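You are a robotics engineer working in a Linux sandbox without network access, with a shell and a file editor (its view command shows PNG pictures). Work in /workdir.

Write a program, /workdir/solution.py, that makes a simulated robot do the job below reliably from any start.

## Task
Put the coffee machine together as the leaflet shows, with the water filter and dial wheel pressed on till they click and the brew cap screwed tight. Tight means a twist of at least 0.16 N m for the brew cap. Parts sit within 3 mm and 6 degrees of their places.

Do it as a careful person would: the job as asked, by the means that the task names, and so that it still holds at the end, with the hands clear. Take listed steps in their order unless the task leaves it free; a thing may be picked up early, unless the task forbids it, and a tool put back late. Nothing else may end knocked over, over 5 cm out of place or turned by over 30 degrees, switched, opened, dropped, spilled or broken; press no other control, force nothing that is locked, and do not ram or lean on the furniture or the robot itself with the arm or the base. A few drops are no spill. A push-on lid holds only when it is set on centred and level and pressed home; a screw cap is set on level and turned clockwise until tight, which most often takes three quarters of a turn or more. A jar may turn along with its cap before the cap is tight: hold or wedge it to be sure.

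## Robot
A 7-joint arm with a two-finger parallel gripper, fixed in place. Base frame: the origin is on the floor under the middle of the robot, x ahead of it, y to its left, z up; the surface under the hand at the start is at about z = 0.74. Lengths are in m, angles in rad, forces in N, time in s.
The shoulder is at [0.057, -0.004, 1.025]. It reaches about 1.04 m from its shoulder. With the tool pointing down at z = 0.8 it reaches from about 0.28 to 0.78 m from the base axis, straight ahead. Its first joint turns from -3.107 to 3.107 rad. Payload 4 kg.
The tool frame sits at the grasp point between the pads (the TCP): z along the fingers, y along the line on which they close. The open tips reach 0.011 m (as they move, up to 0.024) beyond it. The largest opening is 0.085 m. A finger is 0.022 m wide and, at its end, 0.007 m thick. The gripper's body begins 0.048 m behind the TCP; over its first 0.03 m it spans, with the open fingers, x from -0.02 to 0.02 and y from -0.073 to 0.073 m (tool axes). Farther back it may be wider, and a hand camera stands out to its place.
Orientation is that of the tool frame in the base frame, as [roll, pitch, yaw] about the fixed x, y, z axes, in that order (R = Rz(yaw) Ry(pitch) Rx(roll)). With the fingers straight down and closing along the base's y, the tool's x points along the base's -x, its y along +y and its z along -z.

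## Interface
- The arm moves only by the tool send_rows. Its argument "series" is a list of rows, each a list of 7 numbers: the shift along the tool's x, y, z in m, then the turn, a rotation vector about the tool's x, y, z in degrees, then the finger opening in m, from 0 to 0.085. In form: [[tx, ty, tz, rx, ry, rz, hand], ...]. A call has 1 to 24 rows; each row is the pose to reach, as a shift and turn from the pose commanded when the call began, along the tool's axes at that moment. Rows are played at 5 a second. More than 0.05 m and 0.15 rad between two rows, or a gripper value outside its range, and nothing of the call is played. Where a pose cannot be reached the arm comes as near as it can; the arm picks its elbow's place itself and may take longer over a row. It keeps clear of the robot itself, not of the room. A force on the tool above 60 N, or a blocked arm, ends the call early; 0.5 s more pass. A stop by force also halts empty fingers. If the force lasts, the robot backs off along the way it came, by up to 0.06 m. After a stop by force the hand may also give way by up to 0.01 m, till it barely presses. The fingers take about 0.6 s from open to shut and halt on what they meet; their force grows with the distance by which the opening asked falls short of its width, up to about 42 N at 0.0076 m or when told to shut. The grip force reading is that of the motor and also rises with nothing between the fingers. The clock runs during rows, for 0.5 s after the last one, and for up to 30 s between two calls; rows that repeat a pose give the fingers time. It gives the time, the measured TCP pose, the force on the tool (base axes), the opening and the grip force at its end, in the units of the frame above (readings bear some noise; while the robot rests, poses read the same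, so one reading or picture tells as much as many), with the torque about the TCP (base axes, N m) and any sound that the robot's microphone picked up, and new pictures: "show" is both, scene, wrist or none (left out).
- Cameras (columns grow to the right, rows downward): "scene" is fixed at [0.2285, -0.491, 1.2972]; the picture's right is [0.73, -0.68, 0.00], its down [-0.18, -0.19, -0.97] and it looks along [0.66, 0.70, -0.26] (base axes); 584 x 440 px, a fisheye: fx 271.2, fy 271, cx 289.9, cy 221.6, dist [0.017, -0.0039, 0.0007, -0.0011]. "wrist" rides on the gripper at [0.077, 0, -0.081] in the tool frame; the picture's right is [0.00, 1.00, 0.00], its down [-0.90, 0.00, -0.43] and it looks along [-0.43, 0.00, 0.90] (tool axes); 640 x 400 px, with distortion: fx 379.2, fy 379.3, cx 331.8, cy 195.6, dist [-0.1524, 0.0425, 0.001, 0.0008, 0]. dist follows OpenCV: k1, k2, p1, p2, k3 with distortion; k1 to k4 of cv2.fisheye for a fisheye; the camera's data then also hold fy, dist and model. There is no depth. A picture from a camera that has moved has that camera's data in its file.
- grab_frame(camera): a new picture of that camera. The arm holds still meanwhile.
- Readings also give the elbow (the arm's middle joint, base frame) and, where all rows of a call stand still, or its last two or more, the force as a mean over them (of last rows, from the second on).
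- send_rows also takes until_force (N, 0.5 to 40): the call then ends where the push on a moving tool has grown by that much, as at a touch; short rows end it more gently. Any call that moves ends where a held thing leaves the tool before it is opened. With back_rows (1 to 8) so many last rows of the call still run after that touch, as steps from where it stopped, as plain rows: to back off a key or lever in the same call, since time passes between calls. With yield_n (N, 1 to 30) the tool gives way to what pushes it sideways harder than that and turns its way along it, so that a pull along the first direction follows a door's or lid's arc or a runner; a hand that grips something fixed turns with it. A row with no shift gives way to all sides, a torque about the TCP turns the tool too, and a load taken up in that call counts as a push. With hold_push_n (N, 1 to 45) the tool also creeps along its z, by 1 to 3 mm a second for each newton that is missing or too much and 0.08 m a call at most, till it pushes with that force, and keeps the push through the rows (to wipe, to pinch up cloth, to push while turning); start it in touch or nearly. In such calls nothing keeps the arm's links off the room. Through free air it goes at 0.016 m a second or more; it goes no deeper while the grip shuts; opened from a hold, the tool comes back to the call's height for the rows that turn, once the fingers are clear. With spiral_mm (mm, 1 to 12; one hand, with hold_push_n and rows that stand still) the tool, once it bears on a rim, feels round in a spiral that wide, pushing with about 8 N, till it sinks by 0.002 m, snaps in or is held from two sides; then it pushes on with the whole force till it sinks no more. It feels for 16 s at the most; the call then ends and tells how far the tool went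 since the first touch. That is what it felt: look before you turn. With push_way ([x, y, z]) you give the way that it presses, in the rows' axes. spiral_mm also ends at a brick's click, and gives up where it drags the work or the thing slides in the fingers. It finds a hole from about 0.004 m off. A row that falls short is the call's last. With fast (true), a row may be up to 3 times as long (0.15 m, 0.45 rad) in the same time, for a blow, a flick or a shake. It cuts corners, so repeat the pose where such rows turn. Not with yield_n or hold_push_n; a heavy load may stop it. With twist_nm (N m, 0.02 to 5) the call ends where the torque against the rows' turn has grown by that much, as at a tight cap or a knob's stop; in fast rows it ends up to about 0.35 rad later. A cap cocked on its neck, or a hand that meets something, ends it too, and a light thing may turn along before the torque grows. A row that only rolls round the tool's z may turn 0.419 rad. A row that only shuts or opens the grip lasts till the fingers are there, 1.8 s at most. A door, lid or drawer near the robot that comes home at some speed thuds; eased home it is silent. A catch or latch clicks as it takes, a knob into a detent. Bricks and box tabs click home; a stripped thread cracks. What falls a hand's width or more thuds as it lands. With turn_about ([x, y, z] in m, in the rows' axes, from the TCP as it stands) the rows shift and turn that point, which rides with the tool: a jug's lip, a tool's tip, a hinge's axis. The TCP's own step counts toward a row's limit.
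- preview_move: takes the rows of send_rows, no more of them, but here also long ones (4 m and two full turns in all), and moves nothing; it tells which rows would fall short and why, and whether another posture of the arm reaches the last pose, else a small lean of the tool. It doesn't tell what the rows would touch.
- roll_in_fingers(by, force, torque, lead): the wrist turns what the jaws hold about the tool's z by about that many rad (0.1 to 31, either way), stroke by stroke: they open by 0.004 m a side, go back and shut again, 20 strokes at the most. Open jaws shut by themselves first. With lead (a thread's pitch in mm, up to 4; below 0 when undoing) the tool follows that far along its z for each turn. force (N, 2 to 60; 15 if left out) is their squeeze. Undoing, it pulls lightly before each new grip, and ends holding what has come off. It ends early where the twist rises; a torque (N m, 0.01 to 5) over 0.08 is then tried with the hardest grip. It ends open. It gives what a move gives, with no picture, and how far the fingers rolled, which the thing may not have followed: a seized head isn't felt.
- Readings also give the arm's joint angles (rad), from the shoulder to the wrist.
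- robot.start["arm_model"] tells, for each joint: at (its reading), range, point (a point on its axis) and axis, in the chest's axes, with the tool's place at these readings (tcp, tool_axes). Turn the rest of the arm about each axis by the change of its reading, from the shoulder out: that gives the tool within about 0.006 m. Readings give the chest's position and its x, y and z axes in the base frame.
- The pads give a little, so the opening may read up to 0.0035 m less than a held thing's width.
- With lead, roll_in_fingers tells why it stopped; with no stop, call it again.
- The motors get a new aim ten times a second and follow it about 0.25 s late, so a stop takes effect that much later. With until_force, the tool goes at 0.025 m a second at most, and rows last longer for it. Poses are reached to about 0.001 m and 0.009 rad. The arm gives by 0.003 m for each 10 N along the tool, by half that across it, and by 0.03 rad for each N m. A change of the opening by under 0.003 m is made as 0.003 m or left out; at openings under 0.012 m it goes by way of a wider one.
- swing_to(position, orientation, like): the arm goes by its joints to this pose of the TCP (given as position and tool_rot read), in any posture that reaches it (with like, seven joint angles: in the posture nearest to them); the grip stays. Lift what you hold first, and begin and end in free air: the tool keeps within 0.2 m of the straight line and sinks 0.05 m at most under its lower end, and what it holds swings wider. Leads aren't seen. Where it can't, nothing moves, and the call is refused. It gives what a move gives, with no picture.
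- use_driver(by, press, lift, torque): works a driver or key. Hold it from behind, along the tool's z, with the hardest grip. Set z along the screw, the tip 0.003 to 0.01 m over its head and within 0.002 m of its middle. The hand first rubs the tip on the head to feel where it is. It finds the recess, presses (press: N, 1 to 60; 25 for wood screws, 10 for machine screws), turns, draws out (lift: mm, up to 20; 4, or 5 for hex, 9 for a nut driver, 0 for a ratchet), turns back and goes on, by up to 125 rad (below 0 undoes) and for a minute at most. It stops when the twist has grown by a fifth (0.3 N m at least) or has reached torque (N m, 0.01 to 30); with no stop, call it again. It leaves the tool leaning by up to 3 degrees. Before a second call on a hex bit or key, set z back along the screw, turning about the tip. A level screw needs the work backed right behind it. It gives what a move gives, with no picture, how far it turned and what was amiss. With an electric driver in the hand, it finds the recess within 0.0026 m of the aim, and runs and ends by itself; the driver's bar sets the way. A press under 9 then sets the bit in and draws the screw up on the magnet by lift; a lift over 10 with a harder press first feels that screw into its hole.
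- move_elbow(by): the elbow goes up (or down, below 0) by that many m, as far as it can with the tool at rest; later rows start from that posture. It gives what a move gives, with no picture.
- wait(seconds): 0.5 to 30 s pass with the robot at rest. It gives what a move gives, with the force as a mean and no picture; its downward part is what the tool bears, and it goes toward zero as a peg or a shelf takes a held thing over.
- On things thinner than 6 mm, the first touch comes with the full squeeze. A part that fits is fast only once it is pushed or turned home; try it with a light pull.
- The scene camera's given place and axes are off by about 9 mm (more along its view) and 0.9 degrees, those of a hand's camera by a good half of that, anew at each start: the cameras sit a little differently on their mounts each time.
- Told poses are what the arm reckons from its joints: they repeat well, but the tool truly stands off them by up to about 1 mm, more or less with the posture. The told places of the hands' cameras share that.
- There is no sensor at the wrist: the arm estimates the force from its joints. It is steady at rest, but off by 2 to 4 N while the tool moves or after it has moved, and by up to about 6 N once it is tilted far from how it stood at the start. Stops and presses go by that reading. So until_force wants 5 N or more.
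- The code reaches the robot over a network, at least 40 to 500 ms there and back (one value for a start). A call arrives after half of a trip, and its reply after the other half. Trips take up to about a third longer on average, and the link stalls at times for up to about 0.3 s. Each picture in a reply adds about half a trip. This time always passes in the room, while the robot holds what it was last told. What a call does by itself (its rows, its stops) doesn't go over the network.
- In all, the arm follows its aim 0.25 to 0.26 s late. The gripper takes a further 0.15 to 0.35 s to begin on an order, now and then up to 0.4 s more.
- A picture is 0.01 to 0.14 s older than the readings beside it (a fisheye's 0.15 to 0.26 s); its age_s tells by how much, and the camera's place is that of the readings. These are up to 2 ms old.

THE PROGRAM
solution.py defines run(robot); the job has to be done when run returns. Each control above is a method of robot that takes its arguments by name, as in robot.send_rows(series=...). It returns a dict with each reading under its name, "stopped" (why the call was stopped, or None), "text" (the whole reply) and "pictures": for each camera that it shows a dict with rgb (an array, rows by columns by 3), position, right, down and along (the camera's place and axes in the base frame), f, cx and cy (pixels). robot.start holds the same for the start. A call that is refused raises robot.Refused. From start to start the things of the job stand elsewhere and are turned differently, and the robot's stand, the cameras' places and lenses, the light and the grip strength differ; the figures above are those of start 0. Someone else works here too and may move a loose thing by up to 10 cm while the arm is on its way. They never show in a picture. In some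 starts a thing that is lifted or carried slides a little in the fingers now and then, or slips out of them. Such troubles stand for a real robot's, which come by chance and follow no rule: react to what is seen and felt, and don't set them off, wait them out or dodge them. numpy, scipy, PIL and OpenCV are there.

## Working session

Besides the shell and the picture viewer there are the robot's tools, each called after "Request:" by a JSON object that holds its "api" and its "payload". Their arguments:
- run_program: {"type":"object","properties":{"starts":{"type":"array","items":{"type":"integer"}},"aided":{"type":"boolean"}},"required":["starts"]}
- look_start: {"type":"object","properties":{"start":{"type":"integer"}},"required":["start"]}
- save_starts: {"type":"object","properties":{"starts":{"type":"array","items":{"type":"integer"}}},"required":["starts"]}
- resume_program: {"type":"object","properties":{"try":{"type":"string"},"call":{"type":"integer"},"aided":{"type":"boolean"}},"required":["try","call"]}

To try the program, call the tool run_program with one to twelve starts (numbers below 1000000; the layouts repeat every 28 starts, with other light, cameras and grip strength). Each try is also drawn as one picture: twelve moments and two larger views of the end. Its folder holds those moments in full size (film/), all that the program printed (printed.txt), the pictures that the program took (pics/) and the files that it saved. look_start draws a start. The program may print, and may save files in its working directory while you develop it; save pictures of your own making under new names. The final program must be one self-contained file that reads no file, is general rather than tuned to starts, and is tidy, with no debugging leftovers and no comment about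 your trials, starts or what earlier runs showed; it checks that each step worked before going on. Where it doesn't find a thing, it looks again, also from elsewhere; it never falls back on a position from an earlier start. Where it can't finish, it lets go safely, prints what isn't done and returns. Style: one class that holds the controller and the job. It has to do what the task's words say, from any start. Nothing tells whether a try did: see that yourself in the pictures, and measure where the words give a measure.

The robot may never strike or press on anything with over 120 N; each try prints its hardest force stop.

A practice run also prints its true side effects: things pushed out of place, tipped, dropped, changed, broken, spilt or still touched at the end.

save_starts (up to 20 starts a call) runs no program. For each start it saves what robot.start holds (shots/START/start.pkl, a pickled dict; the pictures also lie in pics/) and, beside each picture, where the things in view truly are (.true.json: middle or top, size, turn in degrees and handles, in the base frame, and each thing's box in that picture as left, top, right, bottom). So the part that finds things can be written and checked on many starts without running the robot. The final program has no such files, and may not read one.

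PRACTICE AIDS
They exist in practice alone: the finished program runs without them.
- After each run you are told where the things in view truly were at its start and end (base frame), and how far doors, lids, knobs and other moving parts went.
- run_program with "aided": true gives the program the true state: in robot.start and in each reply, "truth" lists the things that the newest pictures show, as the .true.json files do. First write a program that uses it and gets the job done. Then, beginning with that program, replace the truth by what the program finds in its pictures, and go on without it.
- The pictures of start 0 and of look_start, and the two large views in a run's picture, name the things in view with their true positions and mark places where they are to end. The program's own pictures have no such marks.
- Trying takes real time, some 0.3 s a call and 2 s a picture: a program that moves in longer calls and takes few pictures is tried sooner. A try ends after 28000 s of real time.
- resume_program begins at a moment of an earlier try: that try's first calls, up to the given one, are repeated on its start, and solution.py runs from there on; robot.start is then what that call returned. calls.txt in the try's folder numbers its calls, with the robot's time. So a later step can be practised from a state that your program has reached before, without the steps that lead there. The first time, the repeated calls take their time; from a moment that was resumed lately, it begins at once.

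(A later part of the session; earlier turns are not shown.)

```bash
cd /workdir; cat src/30_vision.py
```

```text
# ---------------------------------------------------------------- pictures

COLOURS = {  # ranges of brightness, red - green and yellow - blue, as logarithms relative to the table
    "table": ((-0.6, 0.3), (-0.03, 0.04), (-0.05, 0.09)),
    "black": ((-4.0, -0.6), (-0.13, 0.05), (-0.3, 0.08)),
    "grey": ((-1.9, -0.2), (-0.14, 0.0), (-0.3, 0.0)),
    "steel": ((-0.7, 1.0), (-0.15, 0.02), (-0.32, 0.0)),
    "white": ((-0.3, 0.6), (-0.12, -0.02), (-0.26, -0.06)),
    "clear": ((-0.7, -0.05), (-0.3, -0.04), (-0.4, -0.05)),
    "blue": ((-1.2, 0.1), (-0.9, -0.18), (-1.2, -0.35)),
    "gold": ((-1.8, 0.6), (0.03, 0.4), (0.3, 2.0)),
    "purple": ((-1.6, 0.4), (0.08, 0.8), (-1.0, -0.12)),
    "red": ((-2.2, 0.1), (0.22, 1.8), (-0.1, 0.7)),
}
USUAL_TABLE = np.float32([4.75, 0.13, 0.31])


def likeness(colours, name):
    """One for colours in the range of that name, falling to zero outside it."""
    low, high = np.float32(COLOURS[name]).T
    beyond = np.maximum(np.maximum(low - colours, colours - high), 0) / np.float32([0.2, 0.025, 0.04])
    return np.exp(-(beyond ** 2).sum(-1))


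def table_colour(colours, guess):
    """The commonest colour near the guess."""
    colours = colours[::4, ::4].reshape(-1, 3)
    for width in (2, 1.5, 1, 1):
        near = norm((colours - guess) / (0.5, 0.04, 0.06), axis=1) < width
        if near.mean() > 0.04:
            guess = np.median(colours[near], 0)
    return guess


def project(view, points):
    """Pixels of points given in the camera's axes."""
    x, y = np.moveaxis(np.clip(points[..., :2] / np.maximum(points[..., 2:], MM), -1.5, 1.5), -1, 0)
    k1, k2, p1, p2, k3 = view.dist
    r = x * x + y * y
    gain = 1 + r * (k1 + r * (k2 + r * k3))
    bent = np.stack([x * gain + 2 * p1 * x * y + p2 * (r + 2 * x * x), y * gain + p1 * (r + 2 * y * y) + 2 * p2 * x * y], -1)
    return bent * view.focal + view.centre


def sample(image, pixels):
    """The image at these pixels ([row, column, 2] or a list of them); zero outside."""
    if pixels.ndim == 2:
        return sample(image, pixels[None])[0] if len(pixels) else image[0, :0]
    return cv2.remap(image, pixels.astype(np.float32), None, cv2.INTER_LINEAR)


def doubled(directions):
    """Directions with their angles doubled, so that opposite ones become the same."""
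    x, y = np.moveaxis(directions, -1, 0)
    return np.stack([x * x - y * y, 2 * x * y], -1)


def edge_field(tone, faint):
    """For each pixel the doubled normal of its edge; short where that is faint or as soft as a shadow."""
    x, y = cv2.Sobel(tone, -1, 1, 0, scale=1 / 8), cv2.Sobel(tone, -1, 0, 1, scale=1 / 8)
    xx, yy, xy = (cv2.transform(a * b, np.ones((1, 3))) for a, b in ((x, x), (y, y), (x, y)))
    slope = np.sqrt(xx + yy) + 1e-6
    weight = np.clip(2.5 - 2.2 * cv2.GaussianBlur(slope, (0, 0), 2) / slope, 0, 1) / (xx + yy + faint ** 2)
    return cv2.merge([(xx - yy) * weight, 2 * xy * weight])


def camera_pose(picture):
    return frame(picture["position"], Rotation.from_matrix(np.column_stack([picture[name] for name in ("right", "down", "along")])).as_matrix())


def view_from(picture, opening, camera):
    """A picture made ready for matching."""
    rgb = picture["rgb"].astype(np.float32)
    tone = cv2.GaussianBlur(np.log(rgb + 40), (0, 0), 0.6)
    colour = np.log(cv2.GaussianBlur(rgb, (0, 0), 1.2) + 6) @ OPPONENTS
    table = table_colour(colour, camera.table)
    tool = camera_pose(picture) @ inverse(camera.told)
    view = Bag(picture=picture, opening=opening, tool=tool, from_base=inverse(tool @ camera.mount), table=table,
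               colour=colour - np.float32([table[0], *camera.table[1:]]), tone=tone,
               faint=2 * float(np.median(norm(tone[:, 2:] - tone[:, :-2], axis=2))) + 0.01, dist=picture["dist"],
               focal=np.array([picture["f"], picture["fy"]]), centre=np.array([picture["cx"], picture["cy"]]),
               free=np.pad(np.ones((rgb.shape[0] - 8, rgb.shape[1] - 8), np.float32), 4))
    for corners in project(view, apply(inverse(camera.mount), finger_faces(opening))):
        cv2.fillConvexPoly(view.free, corners.astype(np.int32), 0)
    view.free = cv2.erode(view.free, np.ones((9, 9)))
    view.edges = edge_field(tone, view.faint) * view.free[..., None]
    return view


def hidden(points, faces):
    """Which points lie behind one of the triangles, all in the camera's axes."""
    a, b, c = faces.transpose(1, 0, 2)
    planes = np.cross(a, b), np.cross(b, c), np.cross(c, a)
    volume = (a * planes[1]).sum(1)
    u, v, w = (np.float32(points) @ np.float32(plane.T * np.sign(volume)) for plane in planes)
    nearer = np.float32(1 - 0.8 * MM / norm(points, axis=1, keepdims=True))
    return ((np.minimum(np.minimum(u, v), w) >= 0) & (np.float32(np.abs(volume)) < nearer * (u + v + w))).any(1)


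def outlined(shape, eye):
    """Indices of the shape's edge points that are on a crease facing the eye or on its silhouette."""
    left, right = ((eye - shape.points) * np.stack([shape.left, shape.right])).sum(2) > 0
    return np.flatnonzero((left != right) | (shape.crease & left))


def in_sight(view, pose, points, faces):
    """Which points of a shape at this pose the view shows; faces are in the camera's axes."""
    points = apply(pose, points)
    shown = sample(view.free, project(view, points)) > 0.9
    if shown.any():
        rays, corners = points[shown, :2] / points[shown, 2:], faces[..., :2] / np.maximum(faces[..., 2:], MM)
        near = ((corners.max(1) > rays.min(0)) & (corners.min(1) < rays.max(0))).all(1)
        shown[shown] = ~hidden(points[shown], faces[near])
    return shown


def trace(shape, view, pose, cover):
    """The shape's edge points that the view shows, their pixels and their normals there."""
    chosen = outlined(shape, inverse(pose)[:3, 3])
    chosen = chosen[in_sight(view, pose, shape.points[chosen], np.concatenate([apply(pose, shape.faces), cover]))]
    pixels = project(view, apply(pose, shape.points[chosen]))
    along = project(view, apply(pose, shape.points[chosen] + 0.1 * MM * shape.along[chosen])) - pixels
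    return shape.points[chosen], pixels, unit(along)[:, ::-1] * (1, -1)


def nearest_edges(view, pixels, normals, reach):
    """How far along each normal the likeliest edge lies (in pixels), and how clear it is (0 to 1)."""
    steps = np.arange(-reach - 1.5, reach + 1.6, 0.5)
    across = pixels[:, None] + normals[:, None] * steps[:, None]
    profile = sum(sample(view.tone, across + normals[:, None, ::-1] * (aside, -aside)) for aside in np.linspace(-2.2, 2.2, 5)) / 5
    slope = norm(profile[:, 2:] - profile[:, :-2], axis=2)
    before, here, after, steps = slope[:, :-2], slope[:, 1:-1], slope[:, 2:], steps[2:-2]
    clear = ((here > before) & (here >= after)) * here ** 2 / (here ** 2 + view.faint ** 2)
    best = np.arange(len(pixels)), (clear * np.sqrt(here) * np.exp(-2 * (steps / reach) ** 2)).argmax(1)
    fraction = (before - after)[best] / np.minimum((before - 2 * here + after)[best], -1e-9)
    return steps[best[1]] + 0.25 * np.clip(fraction, -1, 1), clear[best]


def best_on_grid(traces, now):
    """A coarse-to-fine search over the three parameters that move the edges most."""
    effect = np.sqrt(2 * np.mean(np.concatenate([t.across for t in traces]) ** 2, 0)) + 1e-3
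    chosen = np.argsort(-effect)[:3]
    shift, span = np.zeros(len(now)), 2.5 * effect[chosen]
    while span.max() > 3:
        step = max(span.max() / 9, 1)
        grid = np.stack(np.meshgrid(*(np.arange(-n, n + 1) * step for n in np.round(span / step)), indexing="ij"), -1)
        shifts = np.tile(shift, (grid[..., 0].size, 1))
        shifts[:, chosen] += grid.reshape(len(shifts), -1) / effect[chosen]
        score, count = 0, 0
        for t in traces:
            some = slice(None, None, len(t.pixels) // 150 + 1)
            field = sample(cv2.GaussianBlur(t.view.edges, (0, 0), 0.5 * step),
                           t.pixels[some] + np.moveaxis(t.slope[some] @ shifts.T, -1, 0))
            score, count = score + field.reshape(len(shifts), -1) @ np.float32(doubled(t.normals[some]).ravel()), count + field.shape[1]
        shift = shifts[np.argmax(score / count * np.exp(-0.015 * ((now + shifts) ** 2).sum(1)))]
        span = np.minimum(span, 2 * step)
    return shift


def fit(shape, views, pose_in, spread, cover, reaches=(4, 2.5, 1.5)):
    """The parameters (about zero, with this spread) that lay the shape's edges best on the pictures.

    pose_in(view, parameters) is the shape's pose in a camera's axes; cover(view) gives the faces before it.
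    """
    units = np.diag(spread)[np.flatnonzero(spread)]
    now = np.zeros(len(units))
    for reach in (None, *reaches):
        traces = []
        for view in views:
            points, pixels, normals = trace(shape, view, pose_in(view, now @ units), cover(view))
            if len(points) > 8:
                slope = [project(view, apply(pose_in(view, now @ units + 0.01 * unit_step), points)) - pixels for unit_step in units]
                slope = 100 * np.stack(slope, -1)
                traces.append(Bag(view=view, pixels=pixels, normals=normals, slope=slope, across=(normals[..., None] * slope).sum(1)))
        if not traces:
            break
        if reach is None:
            now += best_on_grid(traces, now)
            continue
        offset, clear = np.concatenate([nearest_edges(t.view, t.pixels, t.normals, reach) for t in traces], 1)
        slope = np.concatenate([t.across for t in traces])
        shift = np.zeros(len(now))
        for _ in range(8):
            weight = 0.5 * clear / (1 + ((slope @ shift - offset) / (0.15 * reach + 0.1)) ** 2)
            shift = np.linalg.solve(slope.T * weight @ slope + np.eye(len(now)), slope.T * weight @ offset - now)
        now += shift
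    return now @ units


def judge(shape, views, pose_in, cover):
    """How well the pictures bear a pose out: by edges, by colours, and how many edge points they show."""
    edges, colours = [], [[] for _ in shape.spots]
    for view in views:
        pose, faces = pose_in(view), cover(view)
        _, pixels, normals = trace(shape, view, pose, faces)
        if len(pixels) > 8:
            edges += list(np.max([(sample(view.edges, pixels + aside * normals) * doubled(normals)).sum(1) for aside in (-1, 0, 1)], 0))
            faces = np.concatenate([apply(pose, shape.faces), faces])
            for seen, (colour, spots) in zip(colours, shape.spots):
                spots = apply(pose, spots[in_sight(view, pose, spots, faces)])
                seen += list(likeness(sample(view.colour, project(view, spots)), colour))
    weights = np.sqrt([len(seen) for seen in colours]) + 1e-9
    colour = np.exp(weights @ np.log([(sum(seen) + 0.5) / (len(seen) + 1) for seen in colours]) / weights.sum())
    edge = sum(edges) / (len(edges) + 15)
    return Bag(edge=edge, colour=colour, count=len(edges), score=edge * colour)


def warp(view, cells):
    """The pixels of a grid of points in the base frame."""
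    size = np.array(cells.shape[1::-1])
    return cv2.resize(np.float32(project(view, apply(view.from_base, cv2.resize(cells, size // 4)))), size)


def table_cells(centre, half, step):
    ticks = step * np.arange(-2 * int(half / step / 2), 2 * int(half / step / 2))
    return np.stack(np.meshgrid(centre[0] + ticks, centre[1] + ticks, [TABLE]), -1)[:, :, 0]


def relief(views, centre, half, step=0.002):
    """How well the views agree on an edge over each cell of the table, by its level (4 mm each) and direction."""
    cells = table_cells(centre, half, step)

    @cache
    def field(level):
        total, weight = np.zeros((*cells.shape[:2], 2), np.float32), np.full(cells.shape[:2], 0.3, np.float32)
        for view in views:
            pixels = warp(view, cells + UP * 0.004 * level)
            free = cv2.erode(sample(view.free, pixels), None)
            x, y, width, height = cv2.boundingRect(np.uint8(free > 0))
            if width:
                seen = np.s_[y:y + height, x:x + width]
                total[seen] += edge_field(sample(view.tone, pixels[seen]), view.faint) * cv2.merge([free[seen]] * 2)
                weight += free
        return [cv2.GaussianBlur(plane / weight, (0, 0), 0.6) for plane in cv2.split(total)]

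    @cache
    def response(level, direction):
        x, y = field(level)
        return cv2.addWeighted(x, 200 * np.cos(direction * np.pi / 5), y, 200 * np.sin(direction * np.pi / 5), 0, dtype=cv2.CV_16S)
    return Bag(cells=cells, step=step, response=response)


def candidates(ground, shape, rest, count):
    """The likeliest places of a shape that lies on the table in this way."""
    chosen = []
    for aside in ((0.15, 0.05), (-0.05, 0.15), (-0.15, -0.05), (0.05, -0.15)):
        above = inverse(frame((*aside, 0.45), (np.pi, 0, 0))) @ rest
        outer = outlined(shape, inverse(above)[:3, 3])
        chosen += list(outer[~hidden(apply(above, shape.points[outer]), apply(above, shape.faces))])
    chosen = np.sort(chosen)
    chosen = chosen[np.abs(shape.along[chosen] @ rest[2, :3]) < 0.7]
    chosen = chosen[np.linspace(0, len(chosen) - 1, 120).astype(int)]
    points, along = apply(rest, shape.points[chosen]) / ground.step, shape.along[chosen] @ rest[:2, :3].T
    levels, slants = np.round(points[:, 2] * ground.step / 0.004), np.arctan2(along[:, 0], -along[:, 1])
    rim = int(norm(points[:, :2], axis=1).max()) + 2
    rows, columns = (size - 2 * rim for size in ground.cells.shape[:2])
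    is_round = np.abs((unit(points[:, :2]) * along).sum(1)).max() < 0.3
    angles = np.linspace(0, 2 * np.pi, 1 if is_round else 2 * int(1.4 * rim), endpoint=False)
    scores = np.zeros((len(angles), rows, columns), np.int16)
    for score, angle in zip(scores, angles):
        offsets = np.round(apply(spin(angle), points)).astype(int) + rim
        for (x, y, _), level, direction in zip(offsets, levels, np.round((slants + angle) * 10 / np.pi) % 10):
            score += ground.response(level, direction)[y:y + rows, x:x + columns]
    best = scores.max(0)
    peaks = np.argwhere((best == cv2.dilate(best, np.ones((9, 9)))) & (best > 12 * len(points)))
    peaks = peaks[np.argsort(-best[tuple(peaks.T)])[:count]]
    return [frame(ground.cells[y + rim, x + rim]) @ spin(angles[scores[:, y, x].argmax()]) @ rest for y, x in peaks]
```

```bash
cd /workdir; cat src/40_arm.py src/50_job.py
```

```text
# ---------------------------------------------------------------- the arm

SWIVELS = np.array([0, -20, 20, -40, 40]) * DEG


def about_z(angles):
    c, s, zero = np.cos(angles), np.sin(angles), np.zeros_like(angles)
    return np.stack([c, -s, zero, s, c, zero, zero, zero, zero + 1], -1).reshape(*angles.shape, 3, 3)


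def about_y(angles):
    return about_z(angles)[..., [1, 2, 0], :][..., [1, 2, 0]]


def arm_from(start):
    told = start["arm_model"]
    points = np.array(told["point"] + [told["tcp"]])
    upper, fore, hand = norm(np.diff(points[[1, 3, 5, 7]], axis=0), axis=1)
    limits = np.array(told["range"])
    limits[3, 0] = 0.27
    return Bag(shoulder=np.array(start["chest position"]) + (*points[0, :2], points[1, 2]),
               upper=upper, fore=fore, hand=hand, limits=limits)


def tool_at(arm, q):
    """The tool's pose at these joint angles, to about a centimetre."""
    pose = frame(arm.shoulder)
    for roll, bend, length in ((q[0], q[1], arm.upper), (-q[2], q[3], arm.fore), (-q[4], q[5], arm.hand)):
        pose = pose @ spin(roll) @ frame(rotation=(0, bend, 0)) @ frame(UP * length)
    return pose @ spin(np.pi - q[6])


def postures(arm, poses):
    """Joint angles for each pose and each swivel of the elbow: [..., swivel, joint]."""
    rotation = poses[..., None, :3, :3]
    wrist = poses[..., None, :3, 3] - arm.hand * rotation[..., 2] - arm.shoulder
    reach = norm(wrist, axis=-1, keepdims=True)
    out = wrist / reach
    above = unit(UP - out * out[..., 2:])
    aside = above * np.cos(SWIVELS)[:, None] + np.cross(out, above) * np.sin(SWIVELS)[:, None]
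    rise = np.arccos(np.clip((arm.upper ** 2 + reach ** 2 - arm.fore ** 2) / (2 * arm.upper * reach), -1, 1))
    upper = out * np.cos(rise) + aside * np.sin(rise)
    ahead = np.where((upper[..., :2] * out[..., :2]).sum(-1) < 0, -1.0, 1.0)
    q1 = np.arctan2(ahead * upper[..., 1], ahead * upper[..., 0])
    q2 = ahead * np.arccos(np.clip(upper[..., 2], -1, 1))
    axes = about_z(q1) @ about_y(q2)
    fore = (unit(wrist - arm.upper * upper)[..., None, :] @ axes)[..., 0, :]
    q3 = -np.arctan2(fore[..., 1], fore[..., 0])
    q4 = np.arccos(np.clip(fore[..., 2], -1, 1))
    rest = (axes @ about_z(-q3) @ about_y(q4)).swapaxes(-1, -2) @ rotation * (-1, -1, 1)
    q5 = -np.arctan2(rest[..., 1, 2], rest[..., 0, 2])
    q6 = np.arccos(np.clip(rest[..., 2, 2], -1, 1))
    q7 = -np.arctan2(rest[..., 2, 1], -rest[..., 2, 0])
    return np.stack([q1, q2, q3, q4, q5, q6, q7], -1)


def strain(arm, paths):
    """How awkward each path [..., pose] is at each swivel; infinite where the arm cannot follow it."""
    q = postures(arm, paths)
    room = np.minimum(q - arm.limits[:, 0], arm.limits[:, 1] - q)
    room[..., 5] = np.minimum(room[..., 5], q[..., 5])
    cost = (np.maximum(0, 1 - room / 0.4) ** 2).sum(-1).max(-2) + 0.6 * np.abs(SWIVELS)
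    jump = np.abs(np.diff(q, axis=-3, prepend=q[..., :1, :, :])).max((-1, -3))
    return np.where((room.min((-1, -3)) < 0.06) | (jump > 2), np.inf, cost)


def within_reach(arm, pose):
    """The pose, drawn level toward the shoulder or away from it as far as the arm needs."""
    wrist = pose[:3, 3] - arm.hand * pose[:3, 2] - arm.shoulder
    spans = np.sqrt(np.maximum(np.array([0.28, 0.715]) ** 2 - wrist[2] ** 2, 0.01))
    level = norm(wrist[:2])
    return shifted(pose, (*wrist[:2] * (np.clip(level, *spans) / level - 1), 0))


# ---------------------------------------------------------------- the job

SIGHT = 18 * DEG  # between the fingers and a line of sight that passes them freely
SWEEP = 18 * DEG  # between the pictures of a survey
ON_TABLE = np.array([1, 1, 0, 0, 0, 20.0])  # how a thing on the table may be off, for each metre of doubt
IN_FINGERS = np.array([4 * MM, MM, 4 * MM, DEG, 7 * DEG, DEG])
GIVE = 0.0003  # of the arm along the tool, for each newton
NO_FACES = np.zeros((0, 3, 3))


class Trouble(Exception):
    """A step did not work."""


class CoffeeMachineBuilder:
    def __init__(self, robot):
        self.robot = robot
        self.arm = arm_from(robot.start)
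        self.held = None
        self.clicks = 0
        self.take(robot.start)
        self.opening = OPEN
        told = inverse(self.tool) @ camera_pose(robot.start["pictures"]["wrist"])
        self.camera = Bag(told=told, mount=told, table=USUAL_TABLE)
        self.machine = None
        self.ground = None
        self.places = {}
        self.seated = []

    # ------------------------------------------------------------ moving

    def take(self, reply):
        """Note a reply's readings. Returns whether the call was stopped."""
        self.tool = frame(reply["position"], Rotation.from_euler("xyz", reply["tool_rot"]).as_matrix())
        self.joints, self.width = np.array(reply["joint angles"]), reply["width"]
        self.force, self.moment = np.array(reply["force"]), np.array(reply["moment"])
        self.clicks += any(sound in reply.get("heard", "") for sound in ("snap", "click"))
        if self.held and ("left the tool" in str(reply["stopped"]) or self.width < max(self.held.width - 6 * MM, 0.4 * self.held.width)):
            self.places[self.held.part.name] = self.tool @ self.held.pose
            self.held = None
            raise Trouble("it slipped out of the fingers")
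        return bool(reply["stopped"])

    def follow(self, poses, **guards):
        """Pass through the poses and come to rest. Returns whether the tool was stopped on the way."""
        poses = [*poses, poses[-1]]
        for first in range(0, len(poses), 24):
            steps = inverse(self.tool) @ np.array(poses[first:first + 24])
            rows = [[*step[:3, 3].tolist(), *(rotation_of(step) / DEG).tolist(), self.opening] for step in steps]
            if self.take(self.robot.send_rows(series=rows, **guards)):
                return True
        return False

    def move(self, *goals, step=0.02, **guards):
        poses = [self.tool]
        for goal in goals:
            poses += line(poses[-1], goal, step)
        if self.follow(poses[1:], **guards):
            raise Trouble("the hand met something")

    def settle(self, goal):
        """Take out what the arm is off by after a move."""
        for _ in range(3):
            if norm((self.tool - goal)[:3, 3]) > 0.55 * MM or norm(rotation_of(inverse(goal) @ self.tool)) > 0.4 * DEG:
                self.move(goal, goal)

    def set_fingers(self, opening):
        self.opening = float(opening)
        self.take(self.robot.send_rows(series=[[0, 0, 0, 0, 0, 0, self.opening]] * 3))

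    def load_points(self):
        return apply(self.held.pose, self.held.part.shape.skin) if self.held else np.zeros((0, 3))

    def rise(self, pose, load):
        """Poses from this one up to where hand and load pass over everything."""
        tallest = max([0.145] + [apply(pose, shape.skin)[:, 2].max() - TABLE for shape, pose in self.things()])
        height = TABLE + tallest + 0.04 + norm(load, axis=1).max(initial=0.04) - pose[2, 3]
        return [within_reach(self.arm, shifted(pose, UP * z)) for z in np.linspace(0, height, int(height / 0.03) + 2)[1:]] if height > 0 else [pose]

    def go(self, goal, onward=()):
        """Travel to a pose in free air, in a posture from which the arm can follow the onward poses."""
        load = self.load_points()
        swivel = strain(self.arm, np.array([goal, *onward])).argmin()
        points = np.concatenate([hand_points(round(self.width, 3)), load])
        if np.abs(postures(self.arm, goal)[swivel] - self.joints).max() < 0.6 and self.clearance(line(self.tool, goal), points) > 0.012:
            return self.move(goal)
        way_up, way_down = self.rise(self.tool, load), self.rise(goal, load)[::-1]
        if way_up[-1] is not self.tool:
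            self.move(*way_up, step=0.035)
        start, end = self.joints, postures(self.arm, way_down[0])[swivel]
        pieces = int(abs(end[0] - start[0]) / 1.1) + 1
        for piece in range(1, pieces + 1):
            joints = start + (end - start) * piece / pieces
            self.swing(way_down[0] if piece == pieces else self.rise(tool_at(self.arm, joints), load)[-1], joints)
        if way_down[0] is not goal:
            self.move(*way_down[1:], goal, step=0.035)

    def swing(self, goal, joints):
        try:
            reply = self.robot.swing_to(position=goal[:3, 3].tolist(), like=np.clip(joints, *self.arm.limits.T).tolist(),
                                        orientation=Rotation.from_matrix(goal[:3, :3]).as_euler("xyz").tolist())
        except self.robot.Refused:
            via = [tool_at(self.arm, q) for q in np.linspace(self.joints, joints, 6)[1:-1]]
            return self.move(*via, goal, step=0.035)
        if self.take(reply):
            raise Trouble("the hand met something")

    # ------------------------------------------------------------ what stands where

    def things(self, but=None):
        """Shape and pose of all that is known and not in the hand."""
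        poses = {**self.places, **{part.name: self.machine @ part.seat for part in self.seated}}
        known = [(part.shape, poses[part.name]) for part in PARTS
                 if part.name in poses and part is not but and not (self.held and part is self.held.part)]
        return known + ([(MACHINE, self.machine)] if self.machine is not None else [])

    def clearance(self, tools, points, but=None):
        """How near the points on the tool come to anything, at any of these poses."""
        points = np.concatenate([apply(tool, points) for tool in tools])
        gap = points[:, 2].min() - TABLE
        for shape, pose in self.things(but):
            for solid in shape.solids:
                near = points[norm(points - (pose @ solid.pose)[:3, 3], axis=1) < norm(solid.half) + 0.03]
                gap = distance(solid, pose, near).min(initial=gap)
        return gap

    def cover(self, but=None, machine=True):
        """A function that gives the faces which may hide something in a view."""
        faces = [apply(pose, shape.faces) for shape, pose in self.things(but) if machine or shape is not MACHINE]
        faces = np.concatenate([NO_FACES, *faces])
        if self.held and self.held.part is not but:
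            load = apply(inverse(self.camera.mount) @ self.held.pose, self.held.part.shape.faces)
            return lambda view: np.concatenate([apply(view.from_base, faces), load])
        return lambda view: apply(view.from_base, faces)

    def map_table(self, views):
        """Mark where the table is bare or bears known things. Far-off rest is taken for a steep hill."""
        cells = table_cells(self.arm.shoulder + (0.3, 0, 0), 1.0, 0.005)
        bare = sum(sample((likeness(view.colour, "table") - 0.4) * view.free, warp(view, cells)) for view in views) > 0.1
        bare |= distance(MACHINE.solids[0], self.machine, cells.reshape(-1, 3)).reshape(bare.shape) < 0.02
        bare = cv2.morphologyEx(np.uint8(bare), cv2.MORPH_OPEN, np.ones((4, 4)))
        table = cv2.morphologyEx(bare, cv2.MORPH_CLOSE, cv2.getStructuringElement(cv2.MORPH_ELLIPSE, (29, 29)))
        inside, outside = (0.005 * cv2.distanceTransform(mask, cv2.DIST_L2, 5) for mask in (table, 1 - table))
        far = norm((cells - self.arm.shoulder)[..., :2], axis=2) > 0.6
        self.ground = Bag(cells=cells, inside=inside, hill=np.minimum(1.6 * outside, 0.28) * far)

    def on_ground(self, layer, points):
        return sample(layer, (points[:, :2] - self.ground.cells[0, 0, :2]) / 0.005)

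    # ------------------------------------------------------------ seeing

    def picture(self):
        return view_from(self.robot.grab_frame(camera="wrist")["pictures"]["wrist"], self.width, self.camera)

    def bearing(self, point):
        return np.arctan2(*(point - self.arm.shoulder)[1::-1])

    def look(self, target, heading, slant, span):
        """A picture of the target from that far off, with the camera slanted toward the heading."""
        options = []
        for turn, less in product((0, 25, -25, 50, -50), (0, 15, 30, 45)):
            tool = pointing_down(heading + turn * DEG, slant - SIGHT - less * DEG)
            aim = self.camera.mount[:3, 3] + span * np.array([-np.sin(SIGHT), 0, np.cos(SIGHT)])
            wanted = shifted(tool, target - tool[:3, :3] @ aim)
            tool = within_reach(self.arm, wanted)
            options.append((min(strain(self.arm, tool[None]).min(), 9) / 3 + abs(turn) / 60 + less / 25 + 8 * norm(tool - wanted) / span, tool))
        tool = min(options, key=lambda option: option[0])[1]
        for _ in range(20):
            if self.clearance([tool], np.concatenate([hand_points(OPEN), self.load_points()])) < 0.03 or self.intrusion([tool]) > 0:
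                tool = within_reach(self.arm, shifted(tool, UP * 0.015))
        self.go(tool)
        return self.picture()

    def intrusion(self, tools):
        """How deep the hand reaches into the hills."""
        if self.ground is None:
            return 0
        points = np.concatenate([apply(tool, hand_points(OPEN)[::3]) for tool in tools])
        return max(0, (self.on_ground(self.ground.hill, points) + TABLE - points[:, 2]).max())

    def overhead(self, bearing, radius):
        target = (*(self.arm.shoulder[:2] + radius * np.array([np.cos(bearing), np.sin(bearing)])), TABLE)
        return self.look(np.array(target), bearing + np.pi / 2, 0, 0.47)

    def find_machine(self):
        """Look to ever wider sides for the red body, and take pictures from all round it."""
        first = self.bearing(self.tool[:3, 3])
        for side in (0, -1, 1, -2, 2, -3, 3):
            view = self.overhead(first + side * 1.5 * SWEEP, 0.55)
            cells = table_cells(view.tool[:2, 3], 0.4, 0.005) + UP * 0.135
            red = sample(likeness(view.colour, "red") * view.free, warp(view, cells)) > 0.6
            red = cv2.erode(np.uint8(red), np.ones((7, 7))) > 0
            if red.sum() < 10:
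                continue
            target = np.median(cells[red], 0) - UP * 0.135
            bearing = self.bearing(target)
            views = [self.look(target, bearing + heading, 0, 0.47) for heading in (np.pi / 2, np.pi / 4)]
            for pose in candidates(relief(views, target, 0.32, 0.004), MACHINE, np.eye(4), 1):
                self.machine = pose
                views += [self.look(pose[:3, 3] + UP * 0.05, bearing + heading * DEG, slant * DEG, 0.36)
                          for heading, slant in ((140, 35), (80, 8), (15, 30), (-35, 5), (-85, 35), (-140, 10))]
                if self.calibrate(views):
                    return
        raise Trouble("the machine was not found")

    def calibrate(self, views):
        """Fit the machine's place and the camera's mount together."""
        spread = np.concatenate([5 * MM * ON_TABLE, np.array([4, 4, 7, 11, 11, 11]) * MM])
        for reaches in ((12, 8, 6, 4, 3), (3, 2, 2)):
            machine, mount = self.machine, self.camera.mount
            x = fit(MACHINE_HULL, views, lambda view, x: inverse(view.tool @ mount @ frame(x[6:9], x[9:])) @ nudged(machine, x, machine[:3, 3]),
                    spread, lambda view: NO_FACES, reaches)
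            self.machine, self.camera.mount = nudged(machine, x, machine[:3, 3]), mount @ frame(x[6:9], x[9:])
            self.camera.table = np.median([view.table for view in views], 0)
            views, spread = [view_from(view.picture, view.opening, self.camera) for view in views], spread / 2
        return judge(MACHINE, views, lambda view: view.from_base @ self.machine, lambda view: NO_FACES).score > 0.3

    def refit(self, shape, pose, views, spread, cover):
        """The pose that suits the views best near this one, and how well it does."""
        pivot = apply(pose, shape.points.mean(0))
        x = fit(shape, views, lambda view, x: view.from_base @ nudged(pose, x, pivot), spread, cover)
        pose = nudged(pose, x, pivot)
        return Bag(pose=pose, **vars(judge(shape, views, lambda view: view.from_base @ pose, cover)))

    def refit_loose(self, part, pose, views, doubt):
        """The same for a part on the table, trying both ways round where its ends differ."""
        middle = apply(pose, part.middle)
        views = [view for view in views if norm(apply(view.from_base, middle)[:2]) < apply(view.from_base, middle)[2]]
        ends = (0, np.pi) if part.turns == 1 or abs(pose[2, 2]) < 0.9 else (0,)
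        return max((self.refit(part.shape, nudged(pose, np.array([0, 0, 0, 0, 0, end]), middle), views, doubt * ON_TABLE, self.cover(part)) for end in ends),
                   key=lambda found: found.score)

    def detect(self, parts, views, centre, half, toppled=False):
        """Search a square of the table for these parts, and note those that are found."""
        ground, found = relief(views, centre, half), []
        for part in parts:
            self.places.pop(part.name, None)
        for part in parts:
            for rest in part.rests:
                for pose in candidates(ground, part.shape, rest.pose, 8) if toppled or rest.usual else ():
                    if self.is_vacant(part, pose):
                        found.append((part, self.refit_loose(part, pose, views, 3 * MM), 1 if rest.usual else 0.85))
        for part, best, _ in sorted(found, key=lambda entry: -entry[1].score * entry[2]):
            if best.score > 0.3 and part.name not in self.places and self.is_vacant(part, best.pose):
                self.places[part.name] = best.pose

    def is_vacant(self, part, pose):
        """Whether the part could lie there: on the table, and not within another thing."""
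        middle = apply(pose, part.middle)[None]
        return self.on_ground(self.ground.inside, middle)[0] > 0.004 and all(
            distance(solid, other, apply(pose, part.shape.skin)).min() > -min(4 * MM, solid.wall / 3 or 1)
            for shape, other in self.things(part) for solid in shape.solids)

    def survey(self, parts, radius=0.55, toppled=False):
        """Sweep the table to both sides of the machine and find these parts."""
        middle = self.bearing(self.machine[:3, 3])
        views = [self.overhead(middle + side * SWEEP, radius) for side in np.arange(-3.5, 4)]
        if self.ground is None:
            self.map_table(views)
        self.detect(parts, views, self.arm.shoulder + 0.4 * apply(spin(middle), np.eye(3)[0]), 0.72, toppled)

    def inspect(self, part, pose):
        """Two pictures of a part, from its side and from above."""
        target, bearing = apply(pose, part.middle), self.bearing(pose[:3, 3])
        side = np.arctan2(pose[1, 0], pose[0, 0]) if part.turns else bearing + np.pi / 2
        side = bearing + (side - bearing + np.pi / 2) % np.pi - np.pi / 2
        return [self.look(target, side, 40 * DEG, 0.28), self.look(target, bearing + (side - bearing) / 2, 0, 0.3)]

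    def locate(self, part):
        """Measure a loose part afresh, searching ever wider if it is not where it was."""
        last = self.places.get(part.name)
        for search in (None, 0.2, 0.62, 0.46, 0.55):
            if search == 0.2 and last is not None:
                target, bearing = np.array([*last[:2, 3], TABLE]), self.bearing(last[:3, 3])
                views = [self.look(target, bearing + heading * DEG, 5 * DEG, 0.42) for heading in (80, 0, -80)]
                self.detect([part], views, target, 0.3, toppled=True)
            elif search and search != 0.2:
                self.survey([part], search, toppled=search != 0.62)
            if part.name in self.places:
                found = self.refit_loose(part, self.places[part.name], self.inspect(part, self.places[part.name]), 4 * MM)
                if found.score > 0.3:
                    self.places[part.name] = found.pose
                    return
                del self.places[part.name]
        raise Trouble("it was not found")

    def see_load(self, view, pose, spread):
        """The held part's pose in the fingers as this picture has it, near the given one."""
        to_camera = inverse(self.camera.mount)
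        x = fit(self.held.part.shape, [view], lambda _, x: to_camera @ nudged(pose, x, UP * 0.012), spread, lambda _: NO_FACES)
        return nudged(pose, x, UP * 0.012)

    def measure_load(self, view):
        """Find how the held part has slid in the fingers since it was last seen."""
        held = self.held
        seen = self.see_load(view, held.seen, IN_FINGERS)
        before, after = (project(view, apply(inverse(self.camera.mount) @ pose, trace(held.part.shape, view, inverse(self.camera.mount) @ seen, NO_FACES)[0])) for pose in (held.seen, seen))
        self.slid = norm(after - before, axis=1).mean()
        if self.slid > 2.5:
            held.pose, held.seen = seen @ inverse(held.seen) @ held.pose, seen

    def measure_machine(self, view):
        """The machine's pose as this picture has it, which takes out the arm's own error there."""
        found = self.refit(MACHINE, self.machine, [view], np.array([2, 2, 0.7, 2, 2, 6]) * MM, self.cover(machine=False))
        return found.pose if found.edge > 0.2 else self.machine

    # ------------------------------------------------------------ planning

    def backed(self, tool, by=0.05):
        return tool @ frame(-UP * by)

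    def site(self, part, grasps, poses, way, wide=False):
        """A function that rates a grasp for handling the part at the best of these poses, and lower bounds for it."""
        tools = np.array(poses)[None] @ np.array([grasp.pose for grasp in grasps])[:, None]
        tilt = np.arccos(np.clip(-tools[..., 2, 2], -1, 1))
        ends = shifted(tools[tilt < 62 * DEG], way[-1])
        paths = np.stack([shifted(ends, offset - way[-1]) for offset in way] + [self.backed(ends, 0.025), self.backed(ends)], 1)
        bounds = np.full(tilt.shape, np.inf)
        bounds[tilt < 62 * DEG] = strain(self.arm, paths).min(-1) if len(ends) else 0
        bounds += 1.2 * (tilt / (45 * DEG)) ** 2

        def rate(index):
            grasp, best = grasps[index], Bag(cost=np.inf)
            load = apply(inverse(grasp.pose), part.shape.skin)
            for k in np.argsort(bounds[index]):
                if bounds[index, k] >= best.cost:
                    break
                path = [shifted(tools[index, k], offset) for offset in way]
                parting = [path[-1], self.backed(path[-1], 0.025), self.backed(path[-1])]
                opening = grasp.wide if wide else min(OPEN, grasp.width + 0.007)
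                gap = min(self.clearance(path, hand_points(grasp.width), part), self.clearance(parting, hand_points(opening), part))
                if gap > 0.8 * MM:
                    above = self.clearance(self.rise(path[0], load), np.concatenate([hand_points(grasp.width)[::4], load]), part)
                    cost = bounds[index, k] + 2.5 * np.exp(-gap / 0.004) + 3 * np.exp(-above / 0.004) + 60 * self.intrusion(path)
                    if above > 0 and cost < best.cost:
                        best = Bag(cost=cost, pose=poses[k], way=way)
            return best
        return Bag(rate=cache(rate), bounds=bounds.min(1))

    def free_spot(self, part):
        """A bare place on the table within easy reach."""
        cells = self.ground.cells[::3, ::3].reshape(-1, 3)
        room = self.ground.inside[::3, ::3].ravel()
        for shape, pose in self.things(part):
            for solid in shape.solids:
                room = np.minimum(room, distance(solid, pose, cells + UP * 0.01))
        out = norm((cells - self.arm.shoulder)[:, :2], axis=1)
        away = norm(cells - self.places[part.name][:3, 3], axis=1)
        return cells[np.argmax(np.minimum(room, 0.11) - 0.5 * np.maximum(np.abs(out - 0.5) - 0.08, 0) - 0.04 * away)]

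    def stage(self, part, grasps, rest, spot):
        """A site on the table. A part that is laid down there has its top turned no farther from the arm than its foot."""
        poses = [frame(spot) @ spin(angle * DEG) @ rest.pose @ twin
                 for angle in range(0, 360, 20) for twin in (part.twins[::3] if rest.flips == 1 else part.twins[:1])]
        poses = [pose for pose in poses if pose[:2, 2] @ unit((spot - self.arm.shoulder)[:2]) < 0.2]
        return self.site(part, grasps, poses, np.array(down(0.02, 0)), wide=True)

    def plan(self, part):
        """The best grasp, with where to take the part: to its seat, or else to a better start on the table."""
        pose = self.places[part.name]
        source = self.site(part, part.grasps, pose @ part.twins, np.array(down(0.03, 0)), wide=True)
        seat = self.site(part, part.grasps, self.machine @ part.seat @ part.twins, part.way @ self.machine[:3, :3].T)
        flips, spot = flips_of(pose), self.free_spot(part)
        targets = [(0, seat)] + [((2 if flips else 4) + 3 * rest.flips + 5 * (0 < flips == rest.flips), self.stage(part, part.grasps, rest, spot))
                                 for rest in part.rests if rest.flips <= flips]
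        options = sorted(((extra + grasp.cost + source.bounds[index] + target.bounds[index], extra, index, target)
                          for extra, target in targets for index, grasp in enumerate(part.grasps)), key=lambda option: option[0])
        best = Bag(cost=np.inf)
        for bound, extra, index, target in options:
            if bound >= best.cost:
                break
            if bound - source.bounds[index] + source.rate(index).cost < best.cost:
                cost = extra + part.grasps[index].cost + source.rate(index).cost + target.rate(index).cost
                if cost < best.cost:
                    best = Bag(cost=cost, grasp=part.grasps[index], source=source.rate(index), target=target.rate(index), direct=target is seat)
        if best.cost == np.inf:
            raise Trouble("no grasp is free")
        return best
```

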